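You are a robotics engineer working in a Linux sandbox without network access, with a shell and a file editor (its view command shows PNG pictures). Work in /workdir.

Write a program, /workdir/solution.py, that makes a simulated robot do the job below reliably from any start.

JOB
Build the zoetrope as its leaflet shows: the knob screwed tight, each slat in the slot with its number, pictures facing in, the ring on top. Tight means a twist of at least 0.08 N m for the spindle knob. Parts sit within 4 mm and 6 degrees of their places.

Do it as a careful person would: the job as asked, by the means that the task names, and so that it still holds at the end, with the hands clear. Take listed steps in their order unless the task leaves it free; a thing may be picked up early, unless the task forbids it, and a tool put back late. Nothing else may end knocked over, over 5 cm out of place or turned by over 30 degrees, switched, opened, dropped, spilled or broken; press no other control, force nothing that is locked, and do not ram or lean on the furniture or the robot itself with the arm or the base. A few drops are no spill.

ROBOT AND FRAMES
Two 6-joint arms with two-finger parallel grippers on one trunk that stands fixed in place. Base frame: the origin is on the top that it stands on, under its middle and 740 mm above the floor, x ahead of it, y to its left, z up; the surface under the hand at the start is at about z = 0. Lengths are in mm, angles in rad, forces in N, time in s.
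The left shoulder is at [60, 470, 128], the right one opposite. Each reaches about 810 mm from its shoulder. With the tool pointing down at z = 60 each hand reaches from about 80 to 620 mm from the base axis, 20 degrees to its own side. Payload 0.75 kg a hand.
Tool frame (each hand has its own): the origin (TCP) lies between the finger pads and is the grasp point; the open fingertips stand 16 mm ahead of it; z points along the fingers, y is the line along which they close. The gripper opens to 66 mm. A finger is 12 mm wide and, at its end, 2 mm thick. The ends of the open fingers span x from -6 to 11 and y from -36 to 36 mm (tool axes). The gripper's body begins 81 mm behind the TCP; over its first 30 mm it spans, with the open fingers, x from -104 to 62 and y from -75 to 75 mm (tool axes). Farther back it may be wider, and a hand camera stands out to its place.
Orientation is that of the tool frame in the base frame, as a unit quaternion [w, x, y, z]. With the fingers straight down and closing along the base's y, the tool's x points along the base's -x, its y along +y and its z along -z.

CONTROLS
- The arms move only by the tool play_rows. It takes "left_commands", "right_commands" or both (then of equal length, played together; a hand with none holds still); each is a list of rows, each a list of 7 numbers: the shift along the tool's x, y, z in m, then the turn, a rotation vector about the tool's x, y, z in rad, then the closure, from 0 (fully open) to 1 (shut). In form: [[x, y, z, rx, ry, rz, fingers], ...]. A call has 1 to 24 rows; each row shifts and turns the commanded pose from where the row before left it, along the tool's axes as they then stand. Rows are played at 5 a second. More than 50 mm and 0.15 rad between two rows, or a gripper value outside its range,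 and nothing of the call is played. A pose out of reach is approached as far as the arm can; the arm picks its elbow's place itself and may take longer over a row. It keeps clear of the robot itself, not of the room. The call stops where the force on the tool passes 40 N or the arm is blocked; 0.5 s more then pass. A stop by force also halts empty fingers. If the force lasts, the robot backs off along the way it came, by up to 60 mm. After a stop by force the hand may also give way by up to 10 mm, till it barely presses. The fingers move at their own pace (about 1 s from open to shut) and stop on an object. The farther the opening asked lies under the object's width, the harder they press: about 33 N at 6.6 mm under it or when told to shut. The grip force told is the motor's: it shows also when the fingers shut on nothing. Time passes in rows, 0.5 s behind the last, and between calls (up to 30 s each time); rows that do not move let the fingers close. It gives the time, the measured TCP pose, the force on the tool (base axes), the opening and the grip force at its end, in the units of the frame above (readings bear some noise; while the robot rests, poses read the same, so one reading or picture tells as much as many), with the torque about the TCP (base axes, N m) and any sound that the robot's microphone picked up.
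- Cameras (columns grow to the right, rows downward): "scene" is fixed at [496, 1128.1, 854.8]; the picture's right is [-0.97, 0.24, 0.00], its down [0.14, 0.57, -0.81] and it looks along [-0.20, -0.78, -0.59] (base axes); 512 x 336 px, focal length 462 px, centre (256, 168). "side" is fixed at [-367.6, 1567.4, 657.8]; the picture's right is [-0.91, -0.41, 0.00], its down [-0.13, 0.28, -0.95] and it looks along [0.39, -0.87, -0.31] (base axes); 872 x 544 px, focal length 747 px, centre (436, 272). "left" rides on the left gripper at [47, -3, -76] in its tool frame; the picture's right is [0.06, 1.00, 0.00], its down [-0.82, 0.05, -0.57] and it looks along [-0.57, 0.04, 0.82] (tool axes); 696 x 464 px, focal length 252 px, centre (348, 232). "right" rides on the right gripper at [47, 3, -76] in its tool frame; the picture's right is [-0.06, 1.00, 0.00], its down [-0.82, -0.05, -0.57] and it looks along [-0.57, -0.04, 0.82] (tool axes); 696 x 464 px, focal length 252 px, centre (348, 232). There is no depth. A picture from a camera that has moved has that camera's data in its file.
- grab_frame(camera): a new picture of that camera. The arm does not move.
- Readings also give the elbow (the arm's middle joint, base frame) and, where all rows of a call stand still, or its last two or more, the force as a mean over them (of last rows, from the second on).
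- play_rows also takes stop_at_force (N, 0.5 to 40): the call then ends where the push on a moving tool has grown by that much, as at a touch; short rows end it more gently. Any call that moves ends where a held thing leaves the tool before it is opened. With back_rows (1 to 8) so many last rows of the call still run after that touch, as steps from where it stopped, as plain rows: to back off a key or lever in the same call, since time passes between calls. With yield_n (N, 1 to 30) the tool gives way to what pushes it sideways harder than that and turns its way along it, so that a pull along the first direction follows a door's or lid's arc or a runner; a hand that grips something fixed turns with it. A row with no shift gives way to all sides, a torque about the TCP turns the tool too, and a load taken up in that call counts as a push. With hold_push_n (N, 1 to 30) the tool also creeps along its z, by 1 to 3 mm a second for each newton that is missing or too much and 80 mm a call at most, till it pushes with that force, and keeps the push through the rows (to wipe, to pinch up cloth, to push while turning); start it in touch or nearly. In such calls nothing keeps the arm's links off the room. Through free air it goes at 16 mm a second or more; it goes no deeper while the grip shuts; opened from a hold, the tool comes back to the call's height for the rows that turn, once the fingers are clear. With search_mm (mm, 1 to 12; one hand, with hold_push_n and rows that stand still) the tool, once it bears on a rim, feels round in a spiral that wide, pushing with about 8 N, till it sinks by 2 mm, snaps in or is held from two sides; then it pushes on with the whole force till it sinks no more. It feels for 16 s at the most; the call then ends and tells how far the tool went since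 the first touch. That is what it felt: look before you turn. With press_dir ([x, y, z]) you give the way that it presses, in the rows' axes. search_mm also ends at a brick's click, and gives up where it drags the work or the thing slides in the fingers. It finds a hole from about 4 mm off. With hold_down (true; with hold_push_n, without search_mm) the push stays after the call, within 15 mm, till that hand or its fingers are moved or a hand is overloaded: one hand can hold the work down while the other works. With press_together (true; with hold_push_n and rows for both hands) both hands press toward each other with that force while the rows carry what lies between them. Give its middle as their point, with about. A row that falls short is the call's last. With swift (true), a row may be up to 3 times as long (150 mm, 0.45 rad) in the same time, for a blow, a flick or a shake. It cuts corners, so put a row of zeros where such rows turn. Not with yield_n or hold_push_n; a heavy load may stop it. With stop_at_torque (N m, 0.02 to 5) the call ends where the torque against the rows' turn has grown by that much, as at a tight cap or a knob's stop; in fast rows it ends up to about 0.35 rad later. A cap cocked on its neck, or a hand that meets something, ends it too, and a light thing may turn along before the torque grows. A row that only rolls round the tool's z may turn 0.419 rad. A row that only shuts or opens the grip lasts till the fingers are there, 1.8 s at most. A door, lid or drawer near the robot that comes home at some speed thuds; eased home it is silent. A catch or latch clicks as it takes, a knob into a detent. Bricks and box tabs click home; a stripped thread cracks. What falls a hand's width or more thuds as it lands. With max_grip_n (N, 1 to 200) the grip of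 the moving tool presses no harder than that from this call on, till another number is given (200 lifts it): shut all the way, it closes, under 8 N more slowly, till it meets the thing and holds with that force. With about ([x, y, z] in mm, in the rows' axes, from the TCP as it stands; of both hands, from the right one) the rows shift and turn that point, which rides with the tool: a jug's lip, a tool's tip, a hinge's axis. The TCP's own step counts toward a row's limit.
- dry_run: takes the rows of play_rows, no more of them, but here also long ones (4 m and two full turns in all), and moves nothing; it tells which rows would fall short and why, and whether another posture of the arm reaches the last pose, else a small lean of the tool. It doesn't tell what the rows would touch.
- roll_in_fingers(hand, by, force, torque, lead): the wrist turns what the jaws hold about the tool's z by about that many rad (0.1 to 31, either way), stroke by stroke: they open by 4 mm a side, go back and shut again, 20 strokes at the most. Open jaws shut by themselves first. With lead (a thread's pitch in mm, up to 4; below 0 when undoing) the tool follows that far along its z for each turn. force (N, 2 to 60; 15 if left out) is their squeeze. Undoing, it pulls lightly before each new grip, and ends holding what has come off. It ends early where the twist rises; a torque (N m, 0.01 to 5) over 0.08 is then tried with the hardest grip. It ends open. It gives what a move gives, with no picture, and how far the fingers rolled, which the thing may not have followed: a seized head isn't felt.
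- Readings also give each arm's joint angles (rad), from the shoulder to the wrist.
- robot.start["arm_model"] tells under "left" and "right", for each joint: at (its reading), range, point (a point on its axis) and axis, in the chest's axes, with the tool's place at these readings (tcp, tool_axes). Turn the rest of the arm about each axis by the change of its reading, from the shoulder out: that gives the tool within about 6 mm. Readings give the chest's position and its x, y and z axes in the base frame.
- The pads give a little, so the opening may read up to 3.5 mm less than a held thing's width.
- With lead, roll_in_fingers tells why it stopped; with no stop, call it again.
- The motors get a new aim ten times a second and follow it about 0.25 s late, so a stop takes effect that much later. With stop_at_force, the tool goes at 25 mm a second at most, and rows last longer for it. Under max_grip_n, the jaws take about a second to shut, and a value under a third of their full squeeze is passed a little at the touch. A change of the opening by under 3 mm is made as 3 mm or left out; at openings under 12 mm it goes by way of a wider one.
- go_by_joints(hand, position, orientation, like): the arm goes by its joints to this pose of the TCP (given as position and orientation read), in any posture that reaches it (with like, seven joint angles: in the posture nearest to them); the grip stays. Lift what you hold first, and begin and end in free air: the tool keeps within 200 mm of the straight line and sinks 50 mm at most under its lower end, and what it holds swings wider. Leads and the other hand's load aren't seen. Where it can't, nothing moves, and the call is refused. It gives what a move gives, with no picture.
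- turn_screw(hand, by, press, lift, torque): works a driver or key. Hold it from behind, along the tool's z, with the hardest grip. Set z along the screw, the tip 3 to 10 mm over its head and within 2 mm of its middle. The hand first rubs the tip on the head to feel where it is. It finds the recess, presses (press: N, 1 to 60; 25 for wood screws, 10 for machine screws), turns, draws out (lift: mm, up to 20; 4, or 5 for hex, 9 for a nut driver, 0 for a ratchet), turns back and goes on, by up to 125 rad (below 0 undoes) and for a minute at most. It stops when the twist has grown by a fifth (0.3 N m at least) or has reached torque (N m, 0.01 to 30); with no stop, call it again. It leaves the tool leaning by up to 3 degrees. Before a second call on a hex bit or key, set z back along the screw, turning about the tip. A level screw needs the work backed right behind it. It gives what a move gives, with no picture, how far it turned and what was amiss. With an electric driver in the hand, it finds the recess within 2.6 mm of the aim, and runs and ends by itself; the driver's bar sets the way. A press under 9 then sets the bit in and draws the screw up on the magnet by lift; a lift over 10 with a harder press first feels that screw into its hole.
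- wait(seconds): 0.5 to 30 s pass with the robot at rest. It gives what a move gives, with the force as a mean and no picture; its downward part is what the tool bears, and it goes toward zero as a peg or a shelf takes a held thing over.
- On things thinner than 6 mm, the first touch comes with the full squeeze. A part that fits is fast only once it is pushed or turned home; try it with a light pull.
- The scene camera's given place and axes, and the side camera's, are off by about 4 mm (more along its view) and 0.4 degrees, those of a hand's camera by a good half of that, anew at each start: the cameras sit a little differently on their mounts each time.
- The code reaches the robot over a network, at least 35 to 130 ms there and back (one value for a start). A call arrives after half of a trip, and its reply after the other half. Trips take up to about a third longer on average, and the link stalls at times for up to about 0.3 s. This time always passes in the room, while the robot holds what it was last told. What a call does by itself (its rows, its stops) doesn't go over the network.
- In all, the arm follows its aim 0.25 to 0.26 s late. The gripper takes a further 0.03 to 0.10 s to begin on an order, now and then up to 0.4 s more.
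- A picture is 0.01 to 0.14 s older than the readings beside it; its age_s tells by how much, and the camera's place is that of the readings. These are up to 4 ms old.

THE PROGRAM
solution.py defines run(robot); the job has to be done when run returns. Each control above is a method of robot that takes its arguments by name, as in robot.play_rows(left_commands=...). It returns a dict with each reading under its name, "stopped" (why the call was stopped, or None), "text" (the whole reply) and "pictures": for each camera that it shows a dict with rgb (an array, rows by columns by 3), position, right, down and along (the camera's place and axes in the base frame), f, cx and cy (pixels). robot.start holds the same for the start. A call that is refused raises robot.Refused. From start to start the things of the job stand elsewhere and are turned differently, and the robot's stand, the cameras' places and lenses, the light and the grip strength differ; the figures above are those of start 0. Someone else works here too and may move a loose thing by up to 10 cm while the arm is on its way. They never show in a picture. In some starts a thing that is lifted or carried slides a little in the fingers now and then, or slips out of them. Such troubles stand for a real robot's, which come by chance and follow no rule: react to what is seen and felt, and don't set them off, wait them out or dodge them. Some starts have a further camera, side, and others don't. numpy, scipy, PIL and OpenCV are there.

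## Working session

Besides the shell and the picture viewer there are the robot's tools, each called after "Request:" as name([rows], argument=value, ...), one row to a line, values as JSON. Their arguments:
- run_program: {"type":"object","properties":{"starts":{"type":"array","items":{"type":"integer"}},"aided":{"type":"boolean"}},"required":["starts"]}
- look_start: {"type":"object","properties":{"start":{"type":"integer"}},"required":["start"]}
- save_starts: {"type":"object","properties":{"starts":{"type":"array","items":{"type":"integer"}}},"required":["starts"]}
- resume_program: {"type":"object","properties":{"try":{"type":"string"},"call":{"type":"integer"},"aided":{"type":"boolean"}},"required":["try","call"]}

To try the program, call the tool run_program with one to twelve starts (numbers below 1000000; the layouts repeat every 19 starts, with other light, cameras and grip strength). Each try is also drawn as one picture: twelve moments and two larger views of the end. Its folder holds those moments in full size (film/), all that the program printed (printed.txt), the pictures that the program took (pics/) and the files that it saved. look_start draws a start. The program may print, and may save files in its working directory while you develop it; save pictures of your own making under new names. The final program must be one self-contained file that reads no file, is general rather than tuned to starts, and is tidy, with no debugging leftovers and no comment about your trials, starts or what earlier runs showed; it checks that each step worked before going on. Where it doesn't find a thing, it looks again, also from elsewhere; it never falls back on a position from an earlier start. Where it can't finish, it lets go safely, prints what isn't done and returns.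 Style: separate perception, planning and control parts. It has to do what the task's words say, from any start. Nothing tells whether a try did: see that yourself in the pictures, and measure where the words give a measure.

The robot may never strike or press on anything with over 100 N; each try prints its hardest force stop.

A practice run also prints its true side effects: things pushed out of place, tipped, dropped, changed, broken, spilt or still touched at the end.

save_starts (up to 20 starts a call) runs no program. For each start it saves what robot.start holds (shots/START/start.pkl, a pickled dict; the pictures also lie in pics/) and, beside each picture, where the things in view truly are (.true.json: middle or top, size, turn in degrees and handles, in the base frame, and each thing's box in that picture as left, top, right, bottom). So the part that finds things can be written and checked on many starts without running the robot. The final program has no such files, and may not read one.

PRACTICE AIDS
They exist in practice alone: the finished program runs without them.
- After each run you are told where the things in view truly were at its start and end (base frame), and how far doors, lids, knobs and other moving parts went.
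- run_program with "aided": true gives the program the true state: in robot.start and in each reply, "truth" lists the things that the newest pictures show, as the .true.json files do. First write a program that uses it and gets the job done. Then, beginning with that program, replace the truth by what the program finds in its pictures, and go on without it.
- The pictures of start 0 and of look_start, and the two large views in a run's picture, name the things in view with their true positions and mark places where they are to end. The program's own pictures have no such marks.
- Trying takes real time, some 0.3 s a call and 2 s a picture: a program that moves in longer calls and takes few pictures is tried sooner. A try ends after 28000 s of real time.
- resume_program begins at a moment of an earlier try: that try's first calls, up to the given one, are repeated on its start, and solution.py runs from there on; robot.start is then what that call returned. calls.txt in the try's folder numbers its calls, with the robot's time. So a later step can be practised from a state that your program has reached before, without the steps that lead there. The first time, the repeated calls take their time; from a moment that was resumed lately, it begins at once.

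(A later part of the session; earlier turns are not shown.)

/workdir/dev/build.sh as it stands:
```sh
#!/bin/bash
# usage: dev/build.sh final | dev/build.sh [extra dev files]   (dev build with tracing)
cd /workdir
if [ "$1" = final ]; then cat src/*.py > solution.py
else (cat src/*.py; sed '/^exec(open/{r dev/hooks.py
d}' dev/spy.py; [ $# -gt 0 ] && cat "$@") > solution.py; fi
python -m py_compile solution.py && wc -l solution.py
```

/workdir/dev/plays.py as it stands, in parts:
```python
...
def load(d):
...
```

View /workdir/tmp/ends1.png

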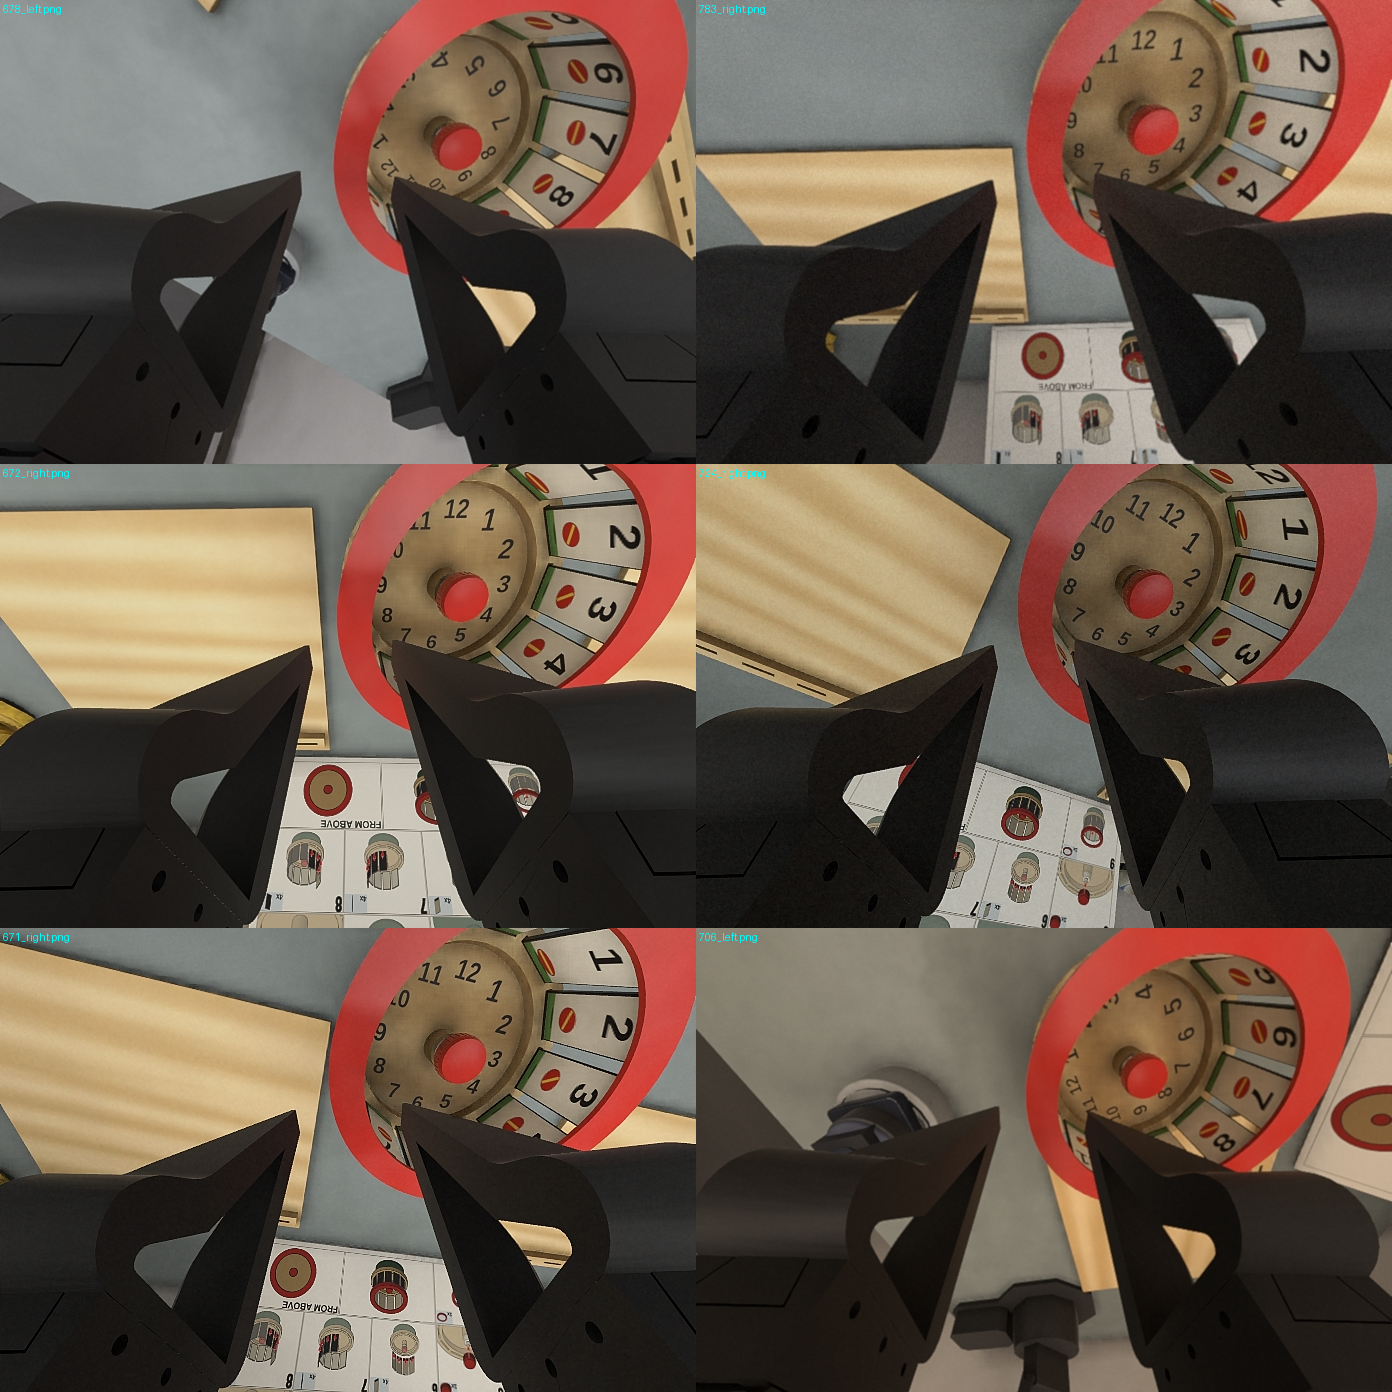

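View /workdir/tmp/ends2.png

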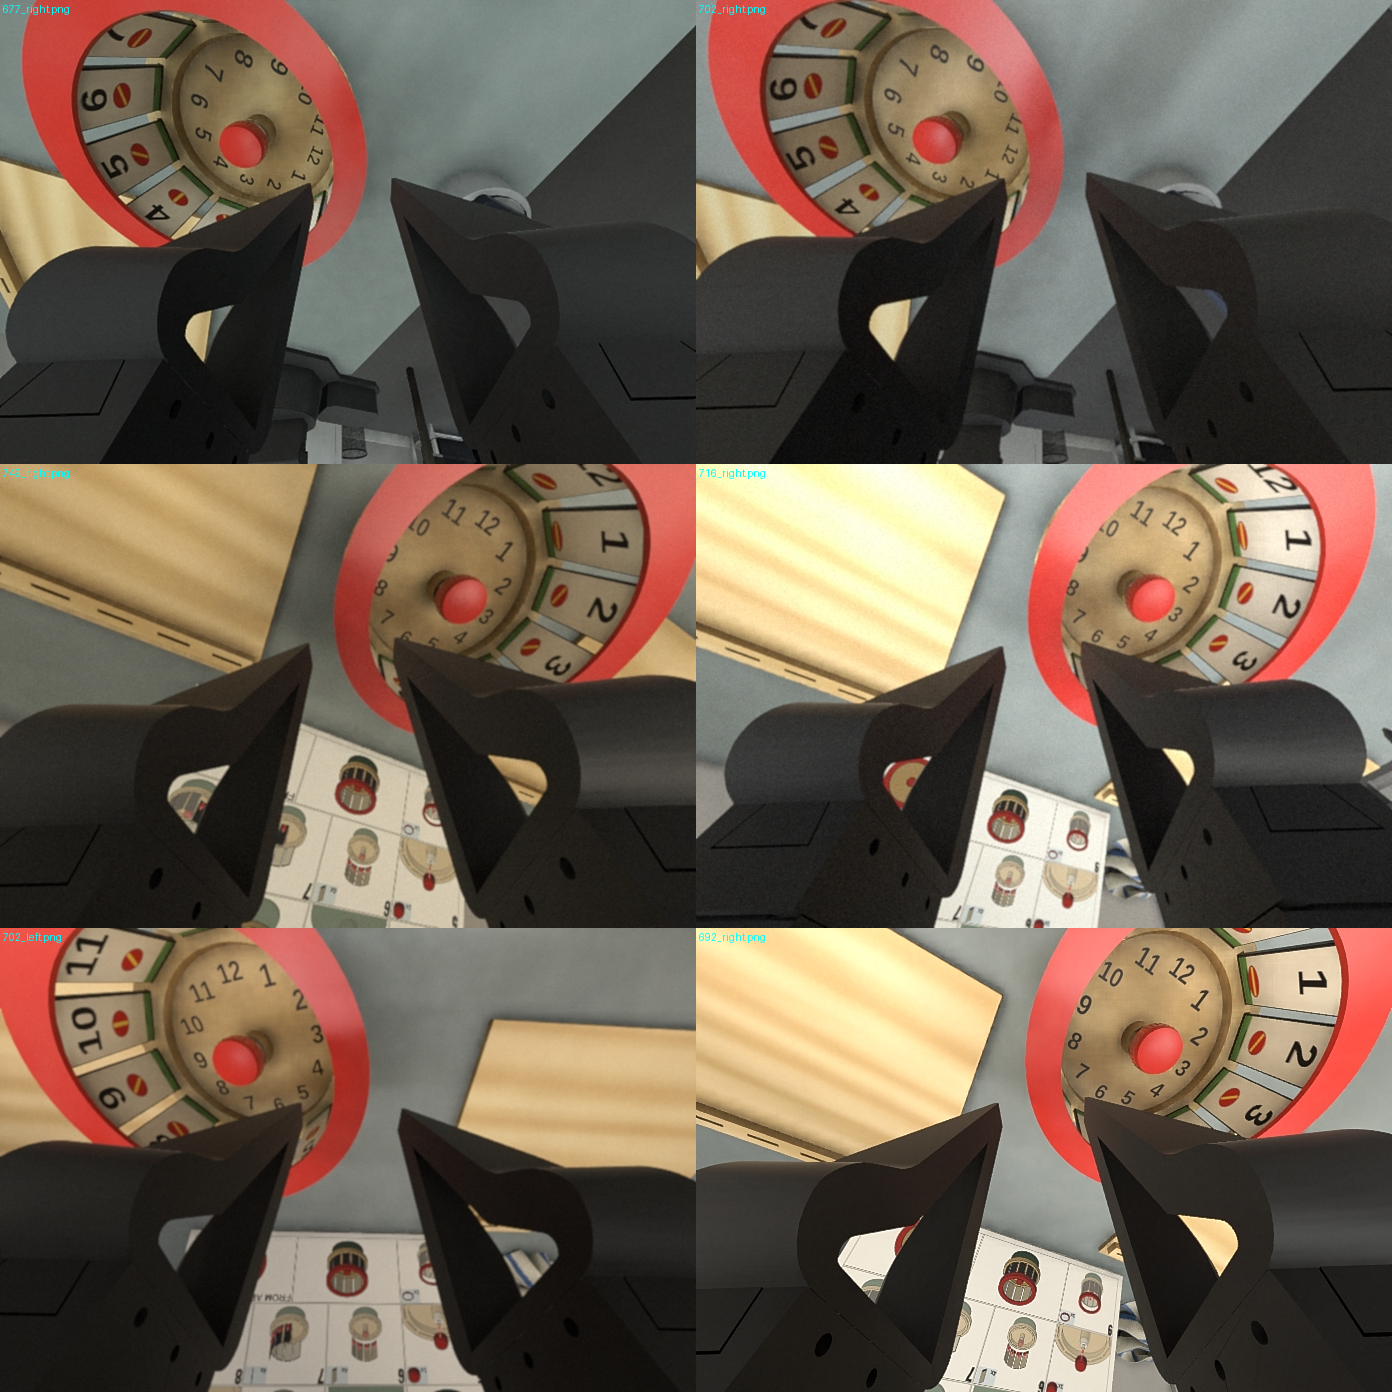

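```bash
cd /workdir && cat runs/047_start192/printed.txt; ls runs/047_start192/pics | head -8; cat runs/047_start192/pics/$(ls runs/047_start192/pics | grep json | sed -n 10p); echo; cat src/60_arm.py
```

```text
The zoetrope is built.
000_left.json
000_left.png
000_right.json
000_right.png
000_scene.json
000_scene.png
000_side.json
000_side.png
{"position": [402.0, 464.9, 382.7], "right": [-0.0622, 0.998, -0.0087], "down": [0.7157, 0.0507, 0.6965], "along": [0.6956, 0.0371, -0.7174], "f": 251.5, "cx": 348.0, "cy": 232.0, "age_s": 0.108}


# ======================================================================================
# Control: one arm
# ======================================================================================

class Arm:
    """Moves one hand through true poses, making up for its joints' friction and errors."""

    SLACK = np.array([3, 10, 7, 3, 3, 3]) / 1000    # a joint stops this far short of its aim,
    SAG = np.array([0, 8, 0, 0, 0, 0]) / 1000       # and gravity adds this
    JITTER = np.array([2, 2.5, 2.5, 2, 2, 2]) / 1000
    MOST_LEAD = 0.025       # a joint that falls shorter than this is held up by something
    SHOULDER, ROLL = np.eye(6)[[1, 5]]
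    SUBSETS = [np.array(bits) for bits in itertools.product((False, True), repeat=6)]

    def __init__(self, robot, side, calibration):
        self.robot, self.side, self.calibration = robot, side, calibration
        self.chain = calibration.chains[side]
        self.closure, self.parked = 0.0, False
        self.load = self.origin = None          # what it holds, and where that stood
        self.in_hand = self.as_taken = None     # that thing's pose in the tool's frame, now and at first
        self.camera_offsets, self.casts = [], []
        self.shunned = []       # joint angles at which, or on the way to which, it was stopped
        self.take(robot.start)
        self.aim = self.joints.copy()
        self.lead, self.resting = np.zeros(6), np.zeros(6, bool)    # both since the last longer move

    def take(self, reply):
        """Stores a reply's readings, with the joint angles refined by the tool's finer pose reading."""
        w, x, y, z = reply[self.side + "_orientation"]
        read = pose(reply[self.side + "_position"], Rotation.from_quat([x, y, z, w]).as_matrix())
        joints = np.array(reply[self.side + "_joint angles"])[Chain.USED]
        weights = np.repeat([1.0, 0.012], 3)
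        slopes = np.r_[self.chain.jacobian(joints, read[:3, 3]) * weights[:, None], np.eye(6)]
        misfit = np.r_[twist_between(self.chain.forward(joints), read) * weights, np.zeros(6)]
        self.joints = joints + np.linalg.lstsq(slopes, misfit, rcond=None)[0]
        self.read = pose(read[:3, 3], self.chain.forward(self.joints)[:3, :3])
        self.gap = reply[self.side + "_finger_gap"]
        self.moment = np.array(reply[self.side + "_moment"])
        return reply

    @property
    def tool(self):
        return self.calibration.true_tool(self.side, self.joints, self.read)

    @property
    def load_frame(self):
        return self.tool @ self.in_hand

    def joints_for(self, tool, margin=0.03):
        joints = self.calibration.joints_for(self.side, tool, margin)
        if joints is None:
            raise Trouble(f"the {self.side} hand cannot reach {np.round(tool[:3, 3])}")
        return joints

    def picture(self):
        return self.robot.grab_frame(camera=self.side)["pictures"][self.side]

    def look(self):
        """A new view from this hand, with the fingers masked."""
        picture = self.picture()
        axes = np.array([picture["right"], picture["down"], picture["along"]]).T
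        read = pose(picture["position"], Rotation.from_matrix(axes).as_matrix()) @ inverse(CAMERA[self.side])
        self.camera_offsets.append(read[:3, 3] - self.read[:3, 3])
        view = View(picture, None)
        view.side, view.joints, view.gap = self.side, self.joints, self.gap
        view.read = shifted(read, -np.median(self.camera_offsets, axis=0))
        self.calibration.refresh(view)
        view = view.without(carry(view.tool, hull) for hull in finger_hulls(self.gap))
        self.casts += [cast for cast in [table_cast(view)] if cast is not None]
        if self.casts:
            cast = np.median(self.casts, 0).astype(np.float32)
            view.rgb = np.minimum(view.rgb * cast, 255 * cast.min())    # what is overexposed stays colourless
        return view

    def play(self, aims, **options):
        """Commands these joint angles, one row each. False where the arm was stopped."""
        self.resting &= aims[-1] == self.aim
        for first in range(0, len(aims), 24):
            poses = [self.chain.forward(aim) for aim in [self.aim, *aims[first:first + 24]]]
            steps = [inverse(before) @ after for before, after in zip(poses, poses[1:])]
            rows = [[*map(float, np.r_[step[:3, 3] / 1000, turn_of(step[:3, :3])]), self.closure] for step in steps]
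            if self.take(self.robot.play_rows(**{self.side + "_commands": rows}, **options))["stopped"]:
                self.aim = self.joints.copy()
                return False
            self.aim = np.array(aims[first:first + 24][-1])
        return True

    def paced(self, corners, speed):
        """Joint angles along a polyline, one for each row, easing in and out; speed is in mm a row."""
        fine = [corners[0]]
        for before, after in zip(corners, corners[1:]):
            count = 1 + int(np.abs(after - before).max() / 0.1)
            fine += [before + (after - before) * (i + 1) / count for i in range(count)]
        poses = [self.chain.forward(joints) for joints in fine]
        twists = [twist_between(before, after) for before, after in zip(poses, poses[1:])]
        rows = np.r_[0, np.cumsum([max(length(t[3:]) / speed, length(t[:3]) / min(0.11, speed / 150), 1e-6)
                                   for t in twists])]
        ramp = [0.4, 0.7] if rows[-1] > 3 else []
        shares = np.cumsum(ramp + [1.0] * math.ceil(rows[-1] - 2 * sum(ramp)) + ramp[::-1])
        return np.array([np.interp(shares / shares[-1] * rows[-1], rows, joint) for joint in np.array(fine).T]).T

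    def follow(self, corners, speed=35.0, free=True, **options):
        """Takes the joints through these readings; a move in free air also corrects the idea of the aim."""
        path = self.paced([self.joints, *corners], speed)
        way, aims = np.clip((self.aim + self.SAG - self.joints) / self.SLACK, -1, 1), []
        for before, after in zip([self.joints, *path], path):
            way = np.clip(way + (after - before) / 0.002, -1, 1)
            aims.append(after + way * self.SLACK - self.SAG)
        done = self.play(aims, **options)
        if done and free:
            self.aim = self.aim + 0.8 * (self.joints - path[-1])
        self.lead = np.zeros(6)
        return done

    def glide(self, tool, speed=15.0, free=True, **options):
        """Moves the tool along a straight line."""
        start = self.tool
        twist = twist_between(start, tool)
        count = 1 + int(max(length(twist[3:]) / 15, length(twist[:3]) / 0.1))
        corners = [self.joints_for(twisted(start, twist * (i + 1) / count)) for i in range(count)]
        return self.follow(corners, speed, free, **options)

    def nudge(self, change, rows=1, free=True):
        """Moves some joints a little. The others get an aim in the middle of their slack, once, and keep it."""
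        wanted, idle = self.joints + change, change == 0
        start = np.where(idle & self.resting, self.aim, self.joints + np.sign(change) * self.SLACK - self.SAG)
        done = self.play([start + change * (i + 1) / rows for i in range(rows)])
        if done and free:
            lead = np.clip(self.lead + np.where(idle, 1, 0.5) * (self.joints - wanted), -self.MOST_LEAD, self.MOST_LEAD)
            self.aim, self.lead = self.aim + lead - self.lead, lead
        self.resting = idle & done
        return done

    def settle(self, tool, tolerance, point=(0, 0, 0), tries=8):
        """Corrects the pose with as few joints as will do. The tolerance is a twist at a point of the tool."""
        for attempt in range(tries + 1):
            now, wanted = self.tool @ pose(point), tool @ pose(point)
            error = twist_between(now, wanted) / tolerance
            if np.abs(error).max() < 1 or attempt == tries:
                return np.abs(error).max() < 1
            if length(wanted[:3, 3] - now[:3, 3]) > 15:
                self.glide(tool)
                continue
            slopes = self.chain.jacobian(self.joints, now[:3, 3]) / np.asarray(tolerance)[:, None]
            options = []
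            for subset in self.SUBSETS[1:]:
                change = np.zeros(6)
                change[subset] = np.linalg.lstsq(np.r_[slopes[:, subset], np.eye(subset.sum()) / 0.05],
                                                 np.r_[error, np.zeros(subset.sum())], rcond=None)[0]
                jitter = ((slopes * self.JITTER)[:, subset] ** 2).sum()
                options.append((length(error - slopes @ change) ** 2 + 0.15 * jitter, change))
            if not self.nudge(min(options, key=lambda option: option[0])[1]):
                return False

    def set_gap(self, gap):
        """Opens or shuts the fingers and waits for them."""
        closure = float(np.clip(1 - gap / FULL_GAP, 0, 1))
        if closure != self.closure:
            self.closure = closure
            self.play([self.aim] * 2)

    def relax(self):
        """Takes back whatever the command has beyond where the tool is."""
        self.follow([self.joints])

    def above(self, tool, depth):
        """The pose from which the shoulder alone lowers the tool to this one."""
        joints = self.joints_for(tool) - self.SHOULDER * depth / length((tool[:3, 3] - self.chain.shoulder)[:2])
        return self.calibration.true_tool(self.side, joints, self.chain.forward(joints))

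    def lower(self, depth, rows=3, free=False):
        """Lowers the tool by the shoulder alone, which keeps its course and presses softly."""
        return self.nudge(self.SHOULDER * depth / length((self.tool[:3, 3] - self.chain.shoulder)[:2]), rows, free)

    def roll(self, angle, step=0.4, **options):
        """Turns the last joint's aim and leaves the others."""
        rows = math.ceil(abs(angle) / step)
        return self.play([self.aim + self.ROLL * angle * (i + 1) / rows for i in range(rows)], **options)

    def drag(self, shift):
        """Slides a heavy thing over the table, taking some of its weight and leading it as far as it trails."""
        start, lead, count = self.tool, 10 * Z, 1 + int(length(shift) / 20)
        for share in np.minimum(np.arange(1, count + 3) / count, 1):
            goal = shifted(start, shift * share)
            if not self.play(self.paced([self.aim, self.joints_for(shifted(goal, lead)) - self.SAG], 6)):
                break
            lead = np.clip(lead + 0.6 * (goal - self.tool)[:3, 3] * (1, 1, 0), -25, 25)
        self.relax()

    def feel_round(self, width):
        """Presses lightly and feels in a spiral for a hole."""
        self.play([self.aim] * 3, hold_push_n=5, search_mm=width)
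        self.aim = self.joints.copy()


class Mover:
    """Takes the hands across the table, one at a time."""

    def __init__(self, planner):
        self.planner, self.arms = planner, planner.arms

    def other(self, arm):
        return next(each for each in self.arms if each is not arm)

    def nearest(self, point):
        """The arms without a load, the one nearest to a point first."""
        return sorted((arm for arm in self.arms if not arm.load), key=lambda arm: length(point - arm.chain.shoulder))

    def travel(self, arm, tool):
        other = self.other(arm)
        if not other.load:
            self.park(other)
        arm.parked = False
        if not arm.follow(self.planner.route(arm, arm.joints_for(tool))):
            arm.shunned.append(arm.joints_for(tool))
            raise Trouble(f"the {arm.side} hand was stopped on its way")

    def park(self, arm):
        if not arm.parked:
            sign = np.sign(arm.chain.shoulder[1])
            goal = arm.joints_for(pose((300, 340 * sign, 260), tool_axes(-0.5 * sign)))
            arm.parked = arm.follow(self.planner.route(arm, goal))
```

View /workdir/runs/047_start192/film.png

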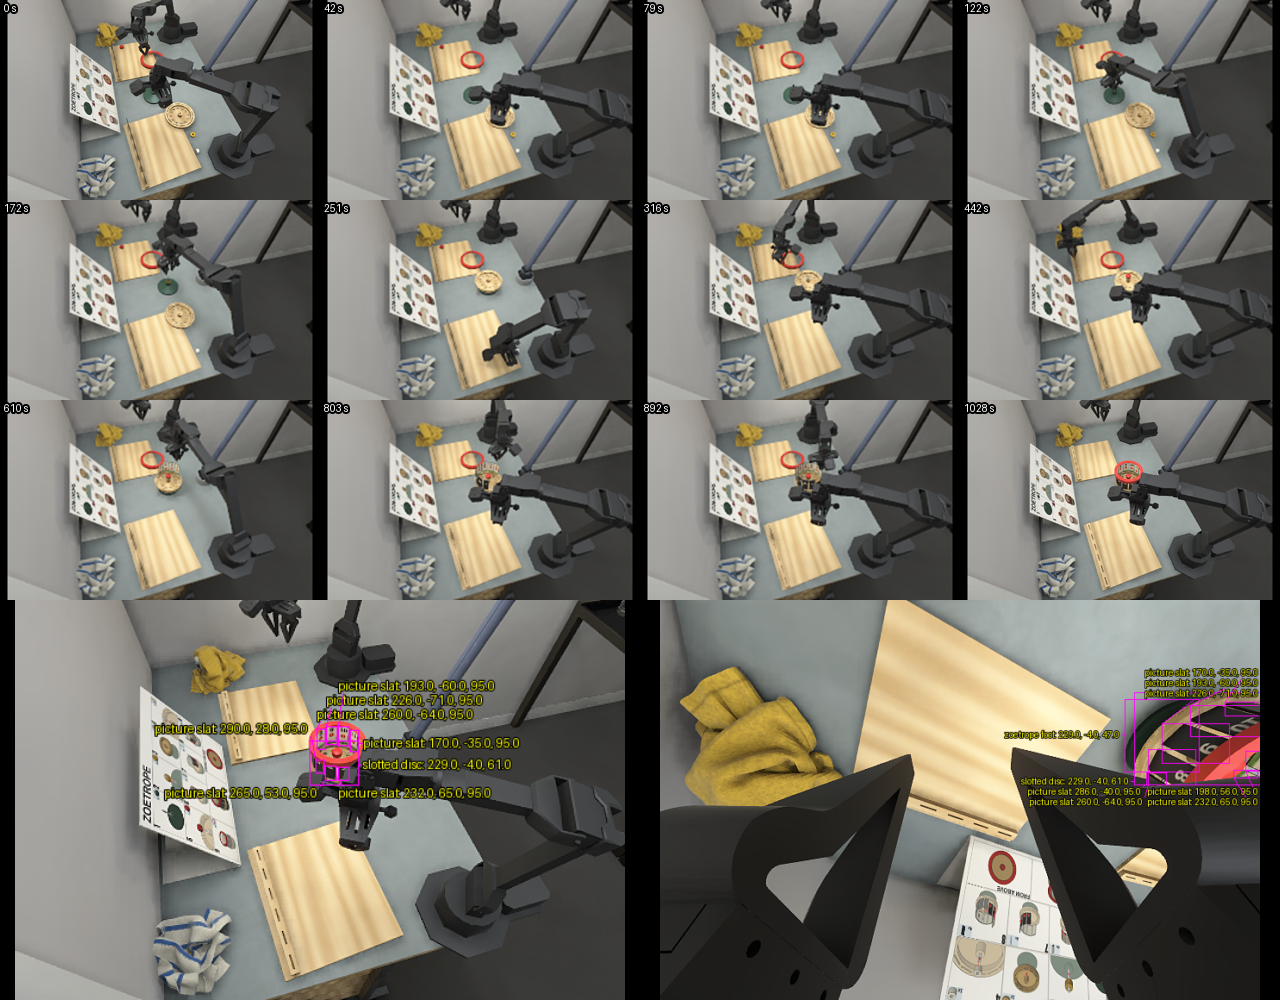

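```bash
cd /workdir && cat > dev/seq.py <<'E'
import sys,glob,json,os
d=sys.argv[1]; lo=float(sys.argv[2]) if len(sys.argv)>2 else 0; hi=float(sys.argv[3]) if len(sys.argv)>3 else 1e9
calls=[l.split() for l in open(d+'/calls.txt')]
pics=sorted([p for p in glob.glob(d+'/pics/*.json') if not os.path.basename(p).startswith('000')],key=lambda p:int(os.path.basename(p).split('_')[0]))
grabs=[c for c in calls if c[3]=='grab_frame']
print(len(pics),len(grabs))
k=0;run=[];last=0
for c in calls:
    t=float(c[1])
    if c[3]=='grab_frame':
        p=pics[k];k+=1
        if lo<=t<=hi: print(c[0],t,os.path.basename(p)[:-5],[round(x) for x in json.load(open(p))['position']],' '.join(run))
        run=[]
    else: run.append('%.1f'%(t-last))
    last=t
E
python dev/seq.py runs/047_start192 0 460 | cut -c1-150
```

```text
105 105
1 0.1 001_left [295, 236, 321] 
2 0.3 002_right [297, -77, 320] 
5 6.6 006_left [142, 203, 388] 2.8 3.4
7 8.6 008_left [184, 304, 402] 2.0
9 11.2 010_left [206, 455, 400] 2.6
11 13.5 013_left [402, 465, 383] 2.2
13 15.7 015_left [347, 313, 392] 2.2
15 17.8 017_left [258, 400, 280] 2.0
17 23.5 020_left [208, 239, 272] 5.6
19 26.2 022_left [139, 243, 224] 2.7
21 29.9 025_left [228, 207, 244] 3.7
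23 32.7 027_left [273, 116, 246] 2.7
25 35.0 030_left [234, 71, 216] 2.3
27 38.5 032_left [327, 90, 232] 3.5
30 44.5 036_right [145, -203, 386] 3.3 2.6
32 46.5 038_right [184, -305, 404] 2.0
34 49.1 041_right [207, -453, 400] 2.6
36 51.4 043_right [403, -466, 384] 2.3
38 53.6 045_right [350, -312, 392] 2.2
40 55.7 048_right [256, -402, 278] 2.0
42 62.4 051_right [278, -46, 241] 6.7
44 63.7 053_right [300, -54, 208] 1.3
46 66.5 055_right [219, -10, 204] 2.7
49 81.4 059_left [320, 331, 204] 12.5 2.4
51 83.4 061_left [310, 389, 208] 1.9
54 88.7 065_right [332, -397, 206] 3.1 2.1
56 90.7 067_right [332, -276, 204] 2.0
58 93.9 070_right [234, -309, 260] 3.1
61 98.6 073_left [159, 366, 171] 2.5 2.2
63 101.2 076_left [199, 412, 177] 2.5
66 106.3 079_right [383, -417, 176] 2.7 2.3
70 115.2 085_left [300, 69, 190] 3.0 2.4 3.4
88 138.7 106_left [193, 90, 248] 1.2 1.2 0.7 0.8 1.4 1.8 2.0 1.8 1.7 1.8 0.8 0.7 0.8 1.3 2.4 1.4 1.7
90 141.0 108_left [148, 52, 218] 2.3
93 145.7 112_left [159, 346, 136] 1.7 3.0
104 158.8 124_left [206, 30, 197] 1.2 0.8 1.2 0.7 0.8 0.8 1.3 2.0 3.5 0.8
115 172.0 137_left [202, 34, 213] 0.9 0.8 0.7 0.8 0.9 1.6 3.0 0.7 1.6 2.1
118 175.9 140_left [212, 248, 157] 1.4 2.4
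129 188.6 152_left [197, 24, 208] 1.4 0.7 0.8 1.2 0.7 0.8 1.3 2.0 3.0 0.7
131 198.8 155_right [86, -165, 150] 10.1
144 217.7 169_left [194, 89, 298] 0.8 0.7 0.8 1.6 1.1 2.4 0.7 1.2 2.0 1.3 4.3 1.9
146 220.2 171_left [149, 53, 266] 2.5
149 227.1 175_right [227, -196, 316] 3.6 3.2
151 229.1 177_right [248, -92, 260] 2.0
153 232.7 179_right [177, -28, 274] 3.5
157 240.2 184_left [223, 410, 148] 1.8 3.2 2.4
180 273.0 209_left [294, 302, 147] 1.2 0.7 1.2 0.8 0.7 0.9 0.7 0.8 1.1 0.8 0.8 1.1 2.0 5.4 1.1 0.8 1.1 0.8 1.4 2.1 1.7 5.5
188 283.5 218_left [204, 30, 201] 1.2 1.1 0.8 1.4 1.9 3.3 0.7
196 291.6 226_left [208, 30, 208] 1.0 0.8 1.6 1.1 0.8 1.1 1.6
200 299.3 231_right [392, -408, 144] 1.9 3.4 2.4
214 319.6 246_right [262, 30, 194] 1.2 1.2 0.8 0.7 0.8 1.1 0.8 0.8 1.3 2.0 5.7 3.1 0.8
225 334.6 258_right [262, 30, 182] 1.1 0.7 1.6 4.0 0.7 1.0 0.7 0.8 1.1 3.3
232 347.3 265_right [262, 28, 174] 1.0 1.2 0.8 5.3 1.2 3.1
239 361.4 273_right [262, 28, 177] 1.0 1.4 0.7 6.6 1.1 3.3
245 373.6 279_right [262, 29, 175] 1.7 0.8 5.4 1.1 3.2
255 388.8 290_right [263, 28, 178] 1.0 0.8 0.7 0.8 1.4 0.7 5.4 1.2 3.1
261 400.7 297_right [262, 29, 176] 1.4 0.7 5.4 1.2 3.1
267 412.9 303_right [262, 29, 175] 1.6 0.7 5.4 1.3 3.2
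282 427.9 319_right [216, -44, 218] 1.0 1.2 0.8 2.8 0.8 0.7 0.8 0.8 0.7 0.8 0.7 1.2 0.7 2.0
286 437.1 323_right [500, -206, 214] 2.0 5.4 1.8
295 454.9 333_right [130, -36, 228] 1.2 1.2 0.7 1.4 2.2 7.6 2.6 0.9
```

```bash
cd /workdir && python dev/seq.py runs/047_start192 455 1100 | cut -c1-170; echo; python dev/seq.py runs/046_start173 100 300 | cut -c1-170
```

```text
105 105
311 471.7 350_right [183, -68, 253] 1.3 0.7 0.8 0.8 0.7 0.8 0.8 1.3 1.2 0.7 2.9 0.7 0.8 1.3 2.0
314 476.4 353_right [137, -141, 258] 1.9 2.8
318 486.3 357_left [486, 328, 210] 1.9 3.0 5.0
329 507.5 369_left [140, 39, 230] 1.0 0.8 0.8 1.1 0.8 1.3 2.2 9.7 2.7 0.8
340 520.1 381_left [149, -6, 254] 1.3 0.8 1.4 1.1 0.8 2.6 0.7 0.8 1.1 2.0
344 530.9 385_right [501, -372, 212] 2.4 3.6 4.8
354 551.6 396_right [131, -39, 228] 1.2 0.8 1.1 0.8 1.3 2.2 9.5 3.0 0.8
370 568.0 412_right [183, -67, 255] 1.2 0.9 0.7 0.8 0.8 0.7 0.8 1.4 1.1 0.8 2.6 0.7 0.8 1.1 2.0
374 579.0 417_left [501, 166, 211] 2.0 4.0 5.0
383 598.0 426_left [141, 39, 230] 1.2 1.2 0.7 1.4 2.1 9.0 2.5 0.8
394 610.5 438_left [148, -3, 260] 1.2 0.7 1.4 1.2 0.7 2.6 0.7 0.8 1.2 1.9
397 614.4 441_left [146, 71, 259] 1.8 2.0
401 623.8 445_left [475, 437, 209] 2.2 5.4 1.8
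410 642.3 454_left [142, 43, 229] 1.1 1.1 0.8 1.3 2.2 8.6 2.6 0.8
421 654.9 466_left [145, 1, 257] 1.2 0.8 1.4 1.1 0.8 2.6 0.7 0.8 1.1 2.0
425 665.2 470_right [500, -153, 211] 1.8 3.7 4.8
441 690.5 487_right [133, -41, 225] 1.0 0.8 0.7 0.9 0.9 0.7 0.8 1.1 0.8 0.8 1.3 2.2 9.5 2.8 0.9
454 704.7 500_right [182, -66, 249] 1.2 0.8 0.7 0.8 1.3 1.2 0.9 2.6 0.7 0.9 1.1 2.0
458 716.0 504_left [491, 275, 210] 2.1 4.1 5.0
471 738.2 518_left [141, 40, 229] 1.0 0.7 0.9 1.4 0.7 0.8 0.7 1.4 2.1 8.9 2.8 0.7
489 756.3 536_left [150, -6, 250] 1.2 0.8 0.7 0.8 0.8 0.7 0.8 0.7 0.8 1.4 1.1 0.8 2.6 0.7 0.8 1.2 2.1
493 766.6 541_right [499, -317, 214] 1.8 3.7 4.8
504 788.7 552_right [134, -44, 229] 1.2 0.8 1.1 0.8 0.7 1.4 2.2 10.1 2.8 0.9
517 803.4 566_right [182, -70, 258] 1.2 0.8 0.7 0.9 1.4 1.3 0.8 2.8 0.8 0.8 1.1 2.0
521 814.3 570_left [482, 381, 210] 1.8 4.0 5.0
531 833.1 580_left [139, 36, 230] 1.0 0.7 1.2 0.8 1.3 2.2 8.4 2.2 0.9
544 847.0 594_left [149, -4, 262] 1.2 0.7 0.8 0.7 1.4 1.2 0.7 2.4 0.8 0.8 1.2 1.9
547 850.9 597_left [145, 70, 260] 1.9 2.0
549 852.1 599_left [145, 69, 260] 1.1
551 854.8 601_left [221, 58, 261] 2.7
555 866.0 605_right [502, -98, 212] 2.3 4.1 4.8
567 887.3 617_right [132, -43, 227] 1.2 0.8 1.2 0.9 0.8 0.8 1.3 2.2 8.7 2.3 1.0
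580 901.7 631_right [181, -68, 254] 1.2 0.9 0.8 0.7 1.4 1.1 0.8 2.7 0.8 0.8 1.1 2.0
584 912.4 635_right [499, -260, 213] 2.0 5.7 3.0
593 932.8 644_right [133, -41, 227] 1.2 1.2 0.7 1.2 2.2 10.7 2.4 0.7
604 945.6 656_right [181, -64, 250] 1.2 0.8 1.4 1.1 0.8 2.6 0.8 0.8 1.1 2.1
608 957.2 660_left [496, 221, 210] 2.5 4.0 5.0
617 977.7 669_left [143, 45, 232] 1.0 1.1 0.8 1.6 2.1 10.1 2.8 0.9
625 986.3 677_left [162, 37, 250] 1.2 0.8 1.3 1.2 0.8 1.3 2.0
629 994.3 682_right [180, -234, 147] 1.9 3.4 2.6
638 1009.0 691_left [158, 191, 309] 1.2 1.1 0.8 1.4 1.9 3.9 1.7 2.6
639 1010.3 692_right [182, -71, 254] 
648 1019.4 701_right [182, -64, 261] 1.1 0.7 0.8 0.8 1.7 0.8 1.2 1.9
649 1019.9 702_right [182, -64, 261] 

101 101
66 101.7 078_right [383, -417, 178] 2.6 2.4
70 110.2 084_left [300, 68, 189] 2.5 2.4 3.6
88 134.1 105_left [196, 91, 251] 1.3 0.7 1.2 0.7 1.4 1.8 2.0 1.9 1.8 1.7 0.8 0.7 0.8 1.3 2.4 1.8 1.5
90 136.3 107_left [150, 55, 217] 2.2
93 141.0 111_left [159, 346, 138] 1.7 3.0
101 151.9 120_left [208, 34, 198] 1.2 1.1 0.8 1.3 2.2 3.5 0.7
114 165.7 134_left [204, 37, 212] 0.8 0.8 0.7 0.8 0.8 0.7 0.8 1.5 2.8 0.7 1.2 2.1
117 169.4 137_left [211, 248, 157] 1.3 2.4
125 179.7 146_left [197, 27, 209] 1.4 1.1 0.8 1.3 2.0 2.9 0.7
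127 188.9 149_right [87, -160, 150] 9.2
142 209.7 165_left [196, 92, 298] 0.8 0.8 0.7 0.8 0.7 1.6 1.1 2.6 0.7 1.6 1.9 1.4 4.1 1.9
144 212.1 168_left [150, 55, 266] 2.4
147 218.8 171_right [225, -197, 319] 3.5 3.2
149 220.9 173_right [248, -91, 262] 2.0
151 224.3 176_right [177, -27, 274] 3.4
155 231.7 180_left [224, 413, 147] 1.8 3.2 2.4
171 258.4 198_left [295, 302, 146] 1.2 1.1 0.8 0.7 1.2 1.9 5.6 1.2 0.7 1.2 0.7 1.2 2.1 2.0 5.1
179 269.0 207_left [206, 35, 196] 1.2 1.1 0.8 1.3 2.0 3.4 0.7
186 276.9 215_left [207, 37, 210] 0.9 1.6 1.6 0.7 1.6 1.5
190 284.7 219_right [389, -409, 141] 1.8 3.2 2.8
```

```bash
cd /workdir && cat > solution.py <<'E'
def run(robot):
    print(robot.start.get("stopped"))
    print(robot.start.get("text"))
E
sed -n 158,232p runs/047_start192/calls.txt | tr '\n' ';'
```

```text
158 241.4 s play_rows;159 242.1 s play_rows;160 243.3 s play_rows;161 244.1 s play_rows;162 244.8 s play_rows;163 245.7 s play_rows;164 246.4 s play_rows;165 247.2 s play_rows;166 248.3 s play_rows;167 249.1 s play_rows;168 249.9 s play_rows;169 251.0 s play_rows;170 253.0 s play_rows;171 258.4 s play_rows;172 259.5 s play_rows;173 260.3 s play_rows;174 261.4 s play_rows;175 262.2 s play_rows;176 263.6 s play_rows;177 265.7 s play_rows;178 267.4 s play_rows;179 272.9 s play_rows;180 273.0 s grab_frame;181 274.2 s play_rows;182 275.3 s play_rows;183 276.1 s play_rows;184 277.5 s play_rows;185 279.4 s play_rows;186 282.7 s play_rows;187 283.4 s play_rows;188 283.5 s grab_frame;189 284.5 s play_rows;190 285.3 s play_rows;191 286.9 s play_rows;192 288.0 s play_rows;193 288.8 s play_rows;194 289.9 s play_rows;195 291.5 s play_rows;196 291.6 s grab_frame;197 293.5 s play_rows;198 296.9 s play_rows;199 299.3 s play_rows;200 299.3 s grab_frame;201 300.5 s play_rows;202 301.7 s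 play_rows;203 302.5 s play_rows;204 303.2 s play_rows;205 304.0 s play_rows;206 305.1 s play_rows;207 305.9 s play_rows;208 306.7 s play_rows;209 308.0 s play_rows;210 310.0 s play_rows;211 315.7 s play_rows;212 318.8 s play_rows;213 319.6 s play_rows;214 319.6 s grab_frame;215 320.7 s play_rows;216 321.4 s play_rows;217 323.0 s play_rows;218 327.0 s play_rows;219 327.7 s play_rows;220 328.7 s play_rows;221 329.4 s play_rows;222 330.2 s play_rows;223 331.3 s play_rows;224 334.6 s play_rows;225 334.6 s grab_frame;226 335.6 s play_rows;227 336.8 s play_rows;228 337.6 s play_rows;229 342.9 s play_rows;230 344.1 s play_rows;231 347.2 s play_rows;232 347.3 s grab_frame;
```

Request:
resume_program(try="047_start192", call=180)

```text
start 192: the program ran to its end; ended at 273 s after 0 calls; force stops 1, the hardest at 50 N; side effects: none; picture: runs/048_start192/film.png
truly, at the start (base frame, mm): zoetrope foot middle [324.0, 34.0, 47.0], turned -92.0 degrees; brass bearing middle [198.0, 327.0, 6.0], turned 94.0 degrees; slotted disc middle [228.0, 207.0, 21.0], turned 83.0 degrees; white spacer middle [208.0, 412.0, 9.0], turned 89.0 degrees; picture slat middle [498.0, -254.0, 52.0], turned -90.0 degrees; picture slat middle [485.0, 373.0, 52.0], turned -85.0 degrees; picture slat middle [499.0, -416.0, 52.0], turned -90.0 degrees; picture slat middle [498.0, 211.0, 52.0], turned -85.0 degrees; picture slat middle [475.0, 480.0, 52.0], turned -85.0 degrees; picture slat middle [497.0, -200.0, 52.0], turned -90.0 degrees; picture slat middle [489.0, 319.0, 52.0], turned -85.0 degrees; picture slat middle [499.0, -362.0, 52.0], turned -90.0 degrees; picture slat middle [480.0, 427.0, 52.0], turned -85.0 degrees; picture slat middle [497.0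, -147.0, 52.0], turned -90.0 degrees; picture slat middle [498.0, -308.0, 52.0], turned -90.0 degrees; picture slat middle [494.0, 265.0, 52.0], turned -85.0 degrees
truly, at the end (base frame, mm): zoetrope foot middle [228.0, -4.0, 47.0], turned -89.0 degrees; brass bearing middle [228.0, -4.0, 42.0], turned 62.0 degrees; slotted disc middle [228.0, -4.0, 61.0], turned 114.0 degrees; white spacer middle [333.0, 282.0, 15.0], turned -158.0 degrees; picture slat middle [498.0, -254.0, 52.0], turned -90.0 degrees; picture slat middle [484.0, 373.0, 52.0], turned -85.0 degrees; picture slat middle [499.0, -416.0, 52.0], turned -90.0 degrees; picture slat middle [498.0, 211.0, 52.0], turned -85.0 degrees; picture slat middle [475.0, 480.0, 52.0], turned -85.0 degrees; picture slat middle [497.0, -200.0, 52.0], turned -90.0 degrees; picture slat middle [489.0, 319.0, 52.0], turned -85.0 degrees; picture slat middle [499.0, -362.0, 52.0], turned -90.0 degrees; picture slat middle [480.0, 427.0, 52.0], turned -85.0 degrees; picture slat middle [497.0, -147.0, 52.0], turned -90.0 degrees; picture slat middle [498.0, -308.0, 52.0], turned -90.0 degrees; picture slat middle [494.0, 265.0, 52.0], turned -85.0 degrees
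None
taken
```

Request:
resume_program(try="047_start192", call=157)

```text
start 192: the program ran to its end; ended at 240 s after 0 calls; force stops 0; side effects: none; picture: runs/049_start192/film.png
truly, at the start (base frame, mm): zoetrope foot middle [324.0, 34.0, 47.0], turned -92.0 degrees; brass bearing middle [198.0, 327.0, 6.0], turned 94.0 degrees; slotted disc middle [228.0, 207.0, 21.0], turned 83.0 degrees; white spacer middle [208.0, 412.0, 9.0], turned 89.0 degrees; picture slat middle [498.0, -254.0, 52.0], turned -90.0 degrees; picture slat middle [485.0, 373.0, 52.0], turned -85.0 degrees; picture slat middle [499.0, -416.0, 52.0], turned -90.0 degrees; picture slat middle [498.0, 211.0, 52.0], turned -85.0 degrees; picture slat middle [475.0, 480.0, 52.0], turned -85.0 degrees; picture slat middle [497.0, -200.0, 52.0], turned -90.0 degrees; picture slat middle [489.0, 319.0, 52.0], turned -85.0 degrees; picture slat middle [499.0, -362.0, 52.0], turned -90.0 degrees; picture slat middle [480.0, 427.0, 52.0], turned -85.0 degrees; picture slat middle [497.0, -147.0, 52.0], turned -90.0 degrees; picture slat middle [498.0, -308.0, 52.0], turned -90.0 degrees; picture slat middle [494.0, 265.0, 52.0], turned -85.0 degrees
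truly, at the end (base frame, mm): zoetrope foot middle [228.0, -4.0, 47.0], turned -89.0 degrees; brass bearing middle [228.0, -4.0, 42.0], turned 62.0 degrees; slotted disc middle [228.0, -4.0, 61.0], turned 114.0 degrees; white spacer middle [208.0, 412.0, 9.0], turned 89.0 degrees; picture slat middle [498.0, -254.0, 52.0], turned -90.0 degrees; picture slat middle [485.0, 373.0, 52.0], turned -85.0 degrees; picture slat middle [499.0, -416.0, 52.0], turned -90.0 degrees; picture slat middle [498.0, 211.0, 52.0], turned -85.0 degrees; picture slat middle [475.0, 480.0, 52.0], turned -85.0 degrees; picture slat middle [497.0, -200.0, 52.0], turned -90.0 degrees; picture slat middle [489.0, 319.0, 52.0], turned -85.0 degrees; picture slat middle [499.0, -362.0, 52.0], turned -90.0 degrees; picture slat middle [480.0, 427.0, 52.0], turned -85.0 degrees; picture slat middle [497.0, -147.0, 52.0], turned -90.0 degrees; picture slat middle [498.0, -308.0, 52.0], turned -90.0 degrees; picture slat middle [494.0, 265.0, 52.0], turned -85.0 degrees
None
taken
```

Request:
resume_program(try="047_start192", call=169)

```text
start 192: the program ran to its end; ended at 251 s after 0 calls; force stops 1, the hardest at 50 N; side effects: zo spacer is still touched; picture: runs/050_start192/film.png
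truly, at the start (base frame, mm): zoetrope foot middle [324.0, 34.0, 47.0], turned -92.0 degrees; brass bearing middle [198.0, 327.0, 6.0], turned 94.0 degrees; slotted disc middle [228.0, 207.0, 21.0], turned 83.0 degrees; white spacer middle [208.0, 412.0, 9.0], turned 89.0 degrees; picture slat middle [498.0, -254.0, 52.0], turned -90.0 degrees; picture slat middle [485.0, 373.0, 52.0], turned -85.0 degrees; picture slat middle [499.0, -416.0, 52.0], turned -90.0 degrees; picture slat middle [498.0, 211.0, 52.0], turned -85.0 degrees; picture slat middle [475.0, 480.0, 52.0], turned -85.0 degrees; picture slat middle [497.0, -200.0, 52.0], turned -90.0 degrees; picture slat middle [489.0, 319.0, 52.0], turned -85.0 degrees; picture slat middle [499.0, -362.0, 52.0], turned -90.0 degrees; picture slat middle [480.0, 427.0, 52.0], turned -85.0 degrees; picture slat middle [497.0, -147.0, 52.0], turned -90.0 degrees; picture slat middle [498.0, -308.0, 52.0], turned -90.0 degrees; picture slat middle [494.0, 265.0, 52.0], turned -85.0 degrees
truly, at the end (base frame, mm): zoetrope foot middle [228.0, -4.0, 47.0], turned -89.0 degrees; slotted disc middle [228.0, -4.0, 61.0], turned 114.0 degrees; white spacer middle [208.0, 412.0, 9.0], turned 89.0 degrees; picture slat middle [498.0, -254.0, 52.0], turned -90.0 degrees; picture slat middle [484.0, 373.0, 52.0], turned -85.0 degrees; picture slat middle [499.0, -416.0, 52.0], turned -90.0 degrees; picture slat middle [498.0, 211.0, 52.0], turned -85.0 degrees; picture slat middle [475.0, 480.0, 52.0], turned -85.0 degrees; picture slat middle [497.0, -200.0, 52.0], turned -90.0 degrees; picture slat middle [489.0, 319.0, 52.0], turned -85.0 degrees; picture slat middle [499.0, -362.0, 52.0], turned -90.0 degrees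; picture slat middle [480.0, 427.0, 52.0], turned -85.0 degrees; picture slat middle [497.0, -147.0, 52.0], turned -90.0 degrees; picture slat middle [498.0, -308.0, 52.0], turned -90.0 degrees; picture slat middle [494.0, 265.0, 52.0], turned -85.0 degrees; top ring middle [265.0, -235.0, 17.0], turned 147.0 degrees
None
t: 251.0
left_position: [219.0, 411.3, 14.4]
left_orientation: [-0.295, 0.034, 0.955, -0.007]
left_contact_force: [-0.4, 0.0, 7.8]
left_mean force: [-1.36, 0.07, 7.37]
left_moment: [0.0, 0.08, 0.0]
left_finger_gap: 16.8
left_finger_force: 30.1
left_joint angles: [0.218, 0.126, 0.0, 2.365, 0.122, 1.243, 0.072]
left_elbow: [154.1, 448.9, 418.0]
right_position: [300.9, -336.1, 257.3]
right_orientation: [0.017, -0.254, 0.967, 0.001]
right_contact_force: [1.2, -0.8, 0.8]
right_mean force: [1.2, 0.47, 0.98]
right_moment: [-0.1, 0.12, 0.02]
right_finger_gap: 66.1
right_finger_force: 0.0
right_joint angles: [0.513, -0.295, 0.0, 1.784, -0.007, 1.62, -0.003]
right_elbow: [34.1, -484.9, 432.2]
left joints allow a turn about the tool's z of: [3.142, -2.967]
chest position: [0.2, 0.0, 128.1]
chest axes: [[1.0, 0.0, 0.0], [0.0, 1.0, 0.0001], [0.0, -0.0001, 1.0]]
stops so far: 1, the hardest at 50 N
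```

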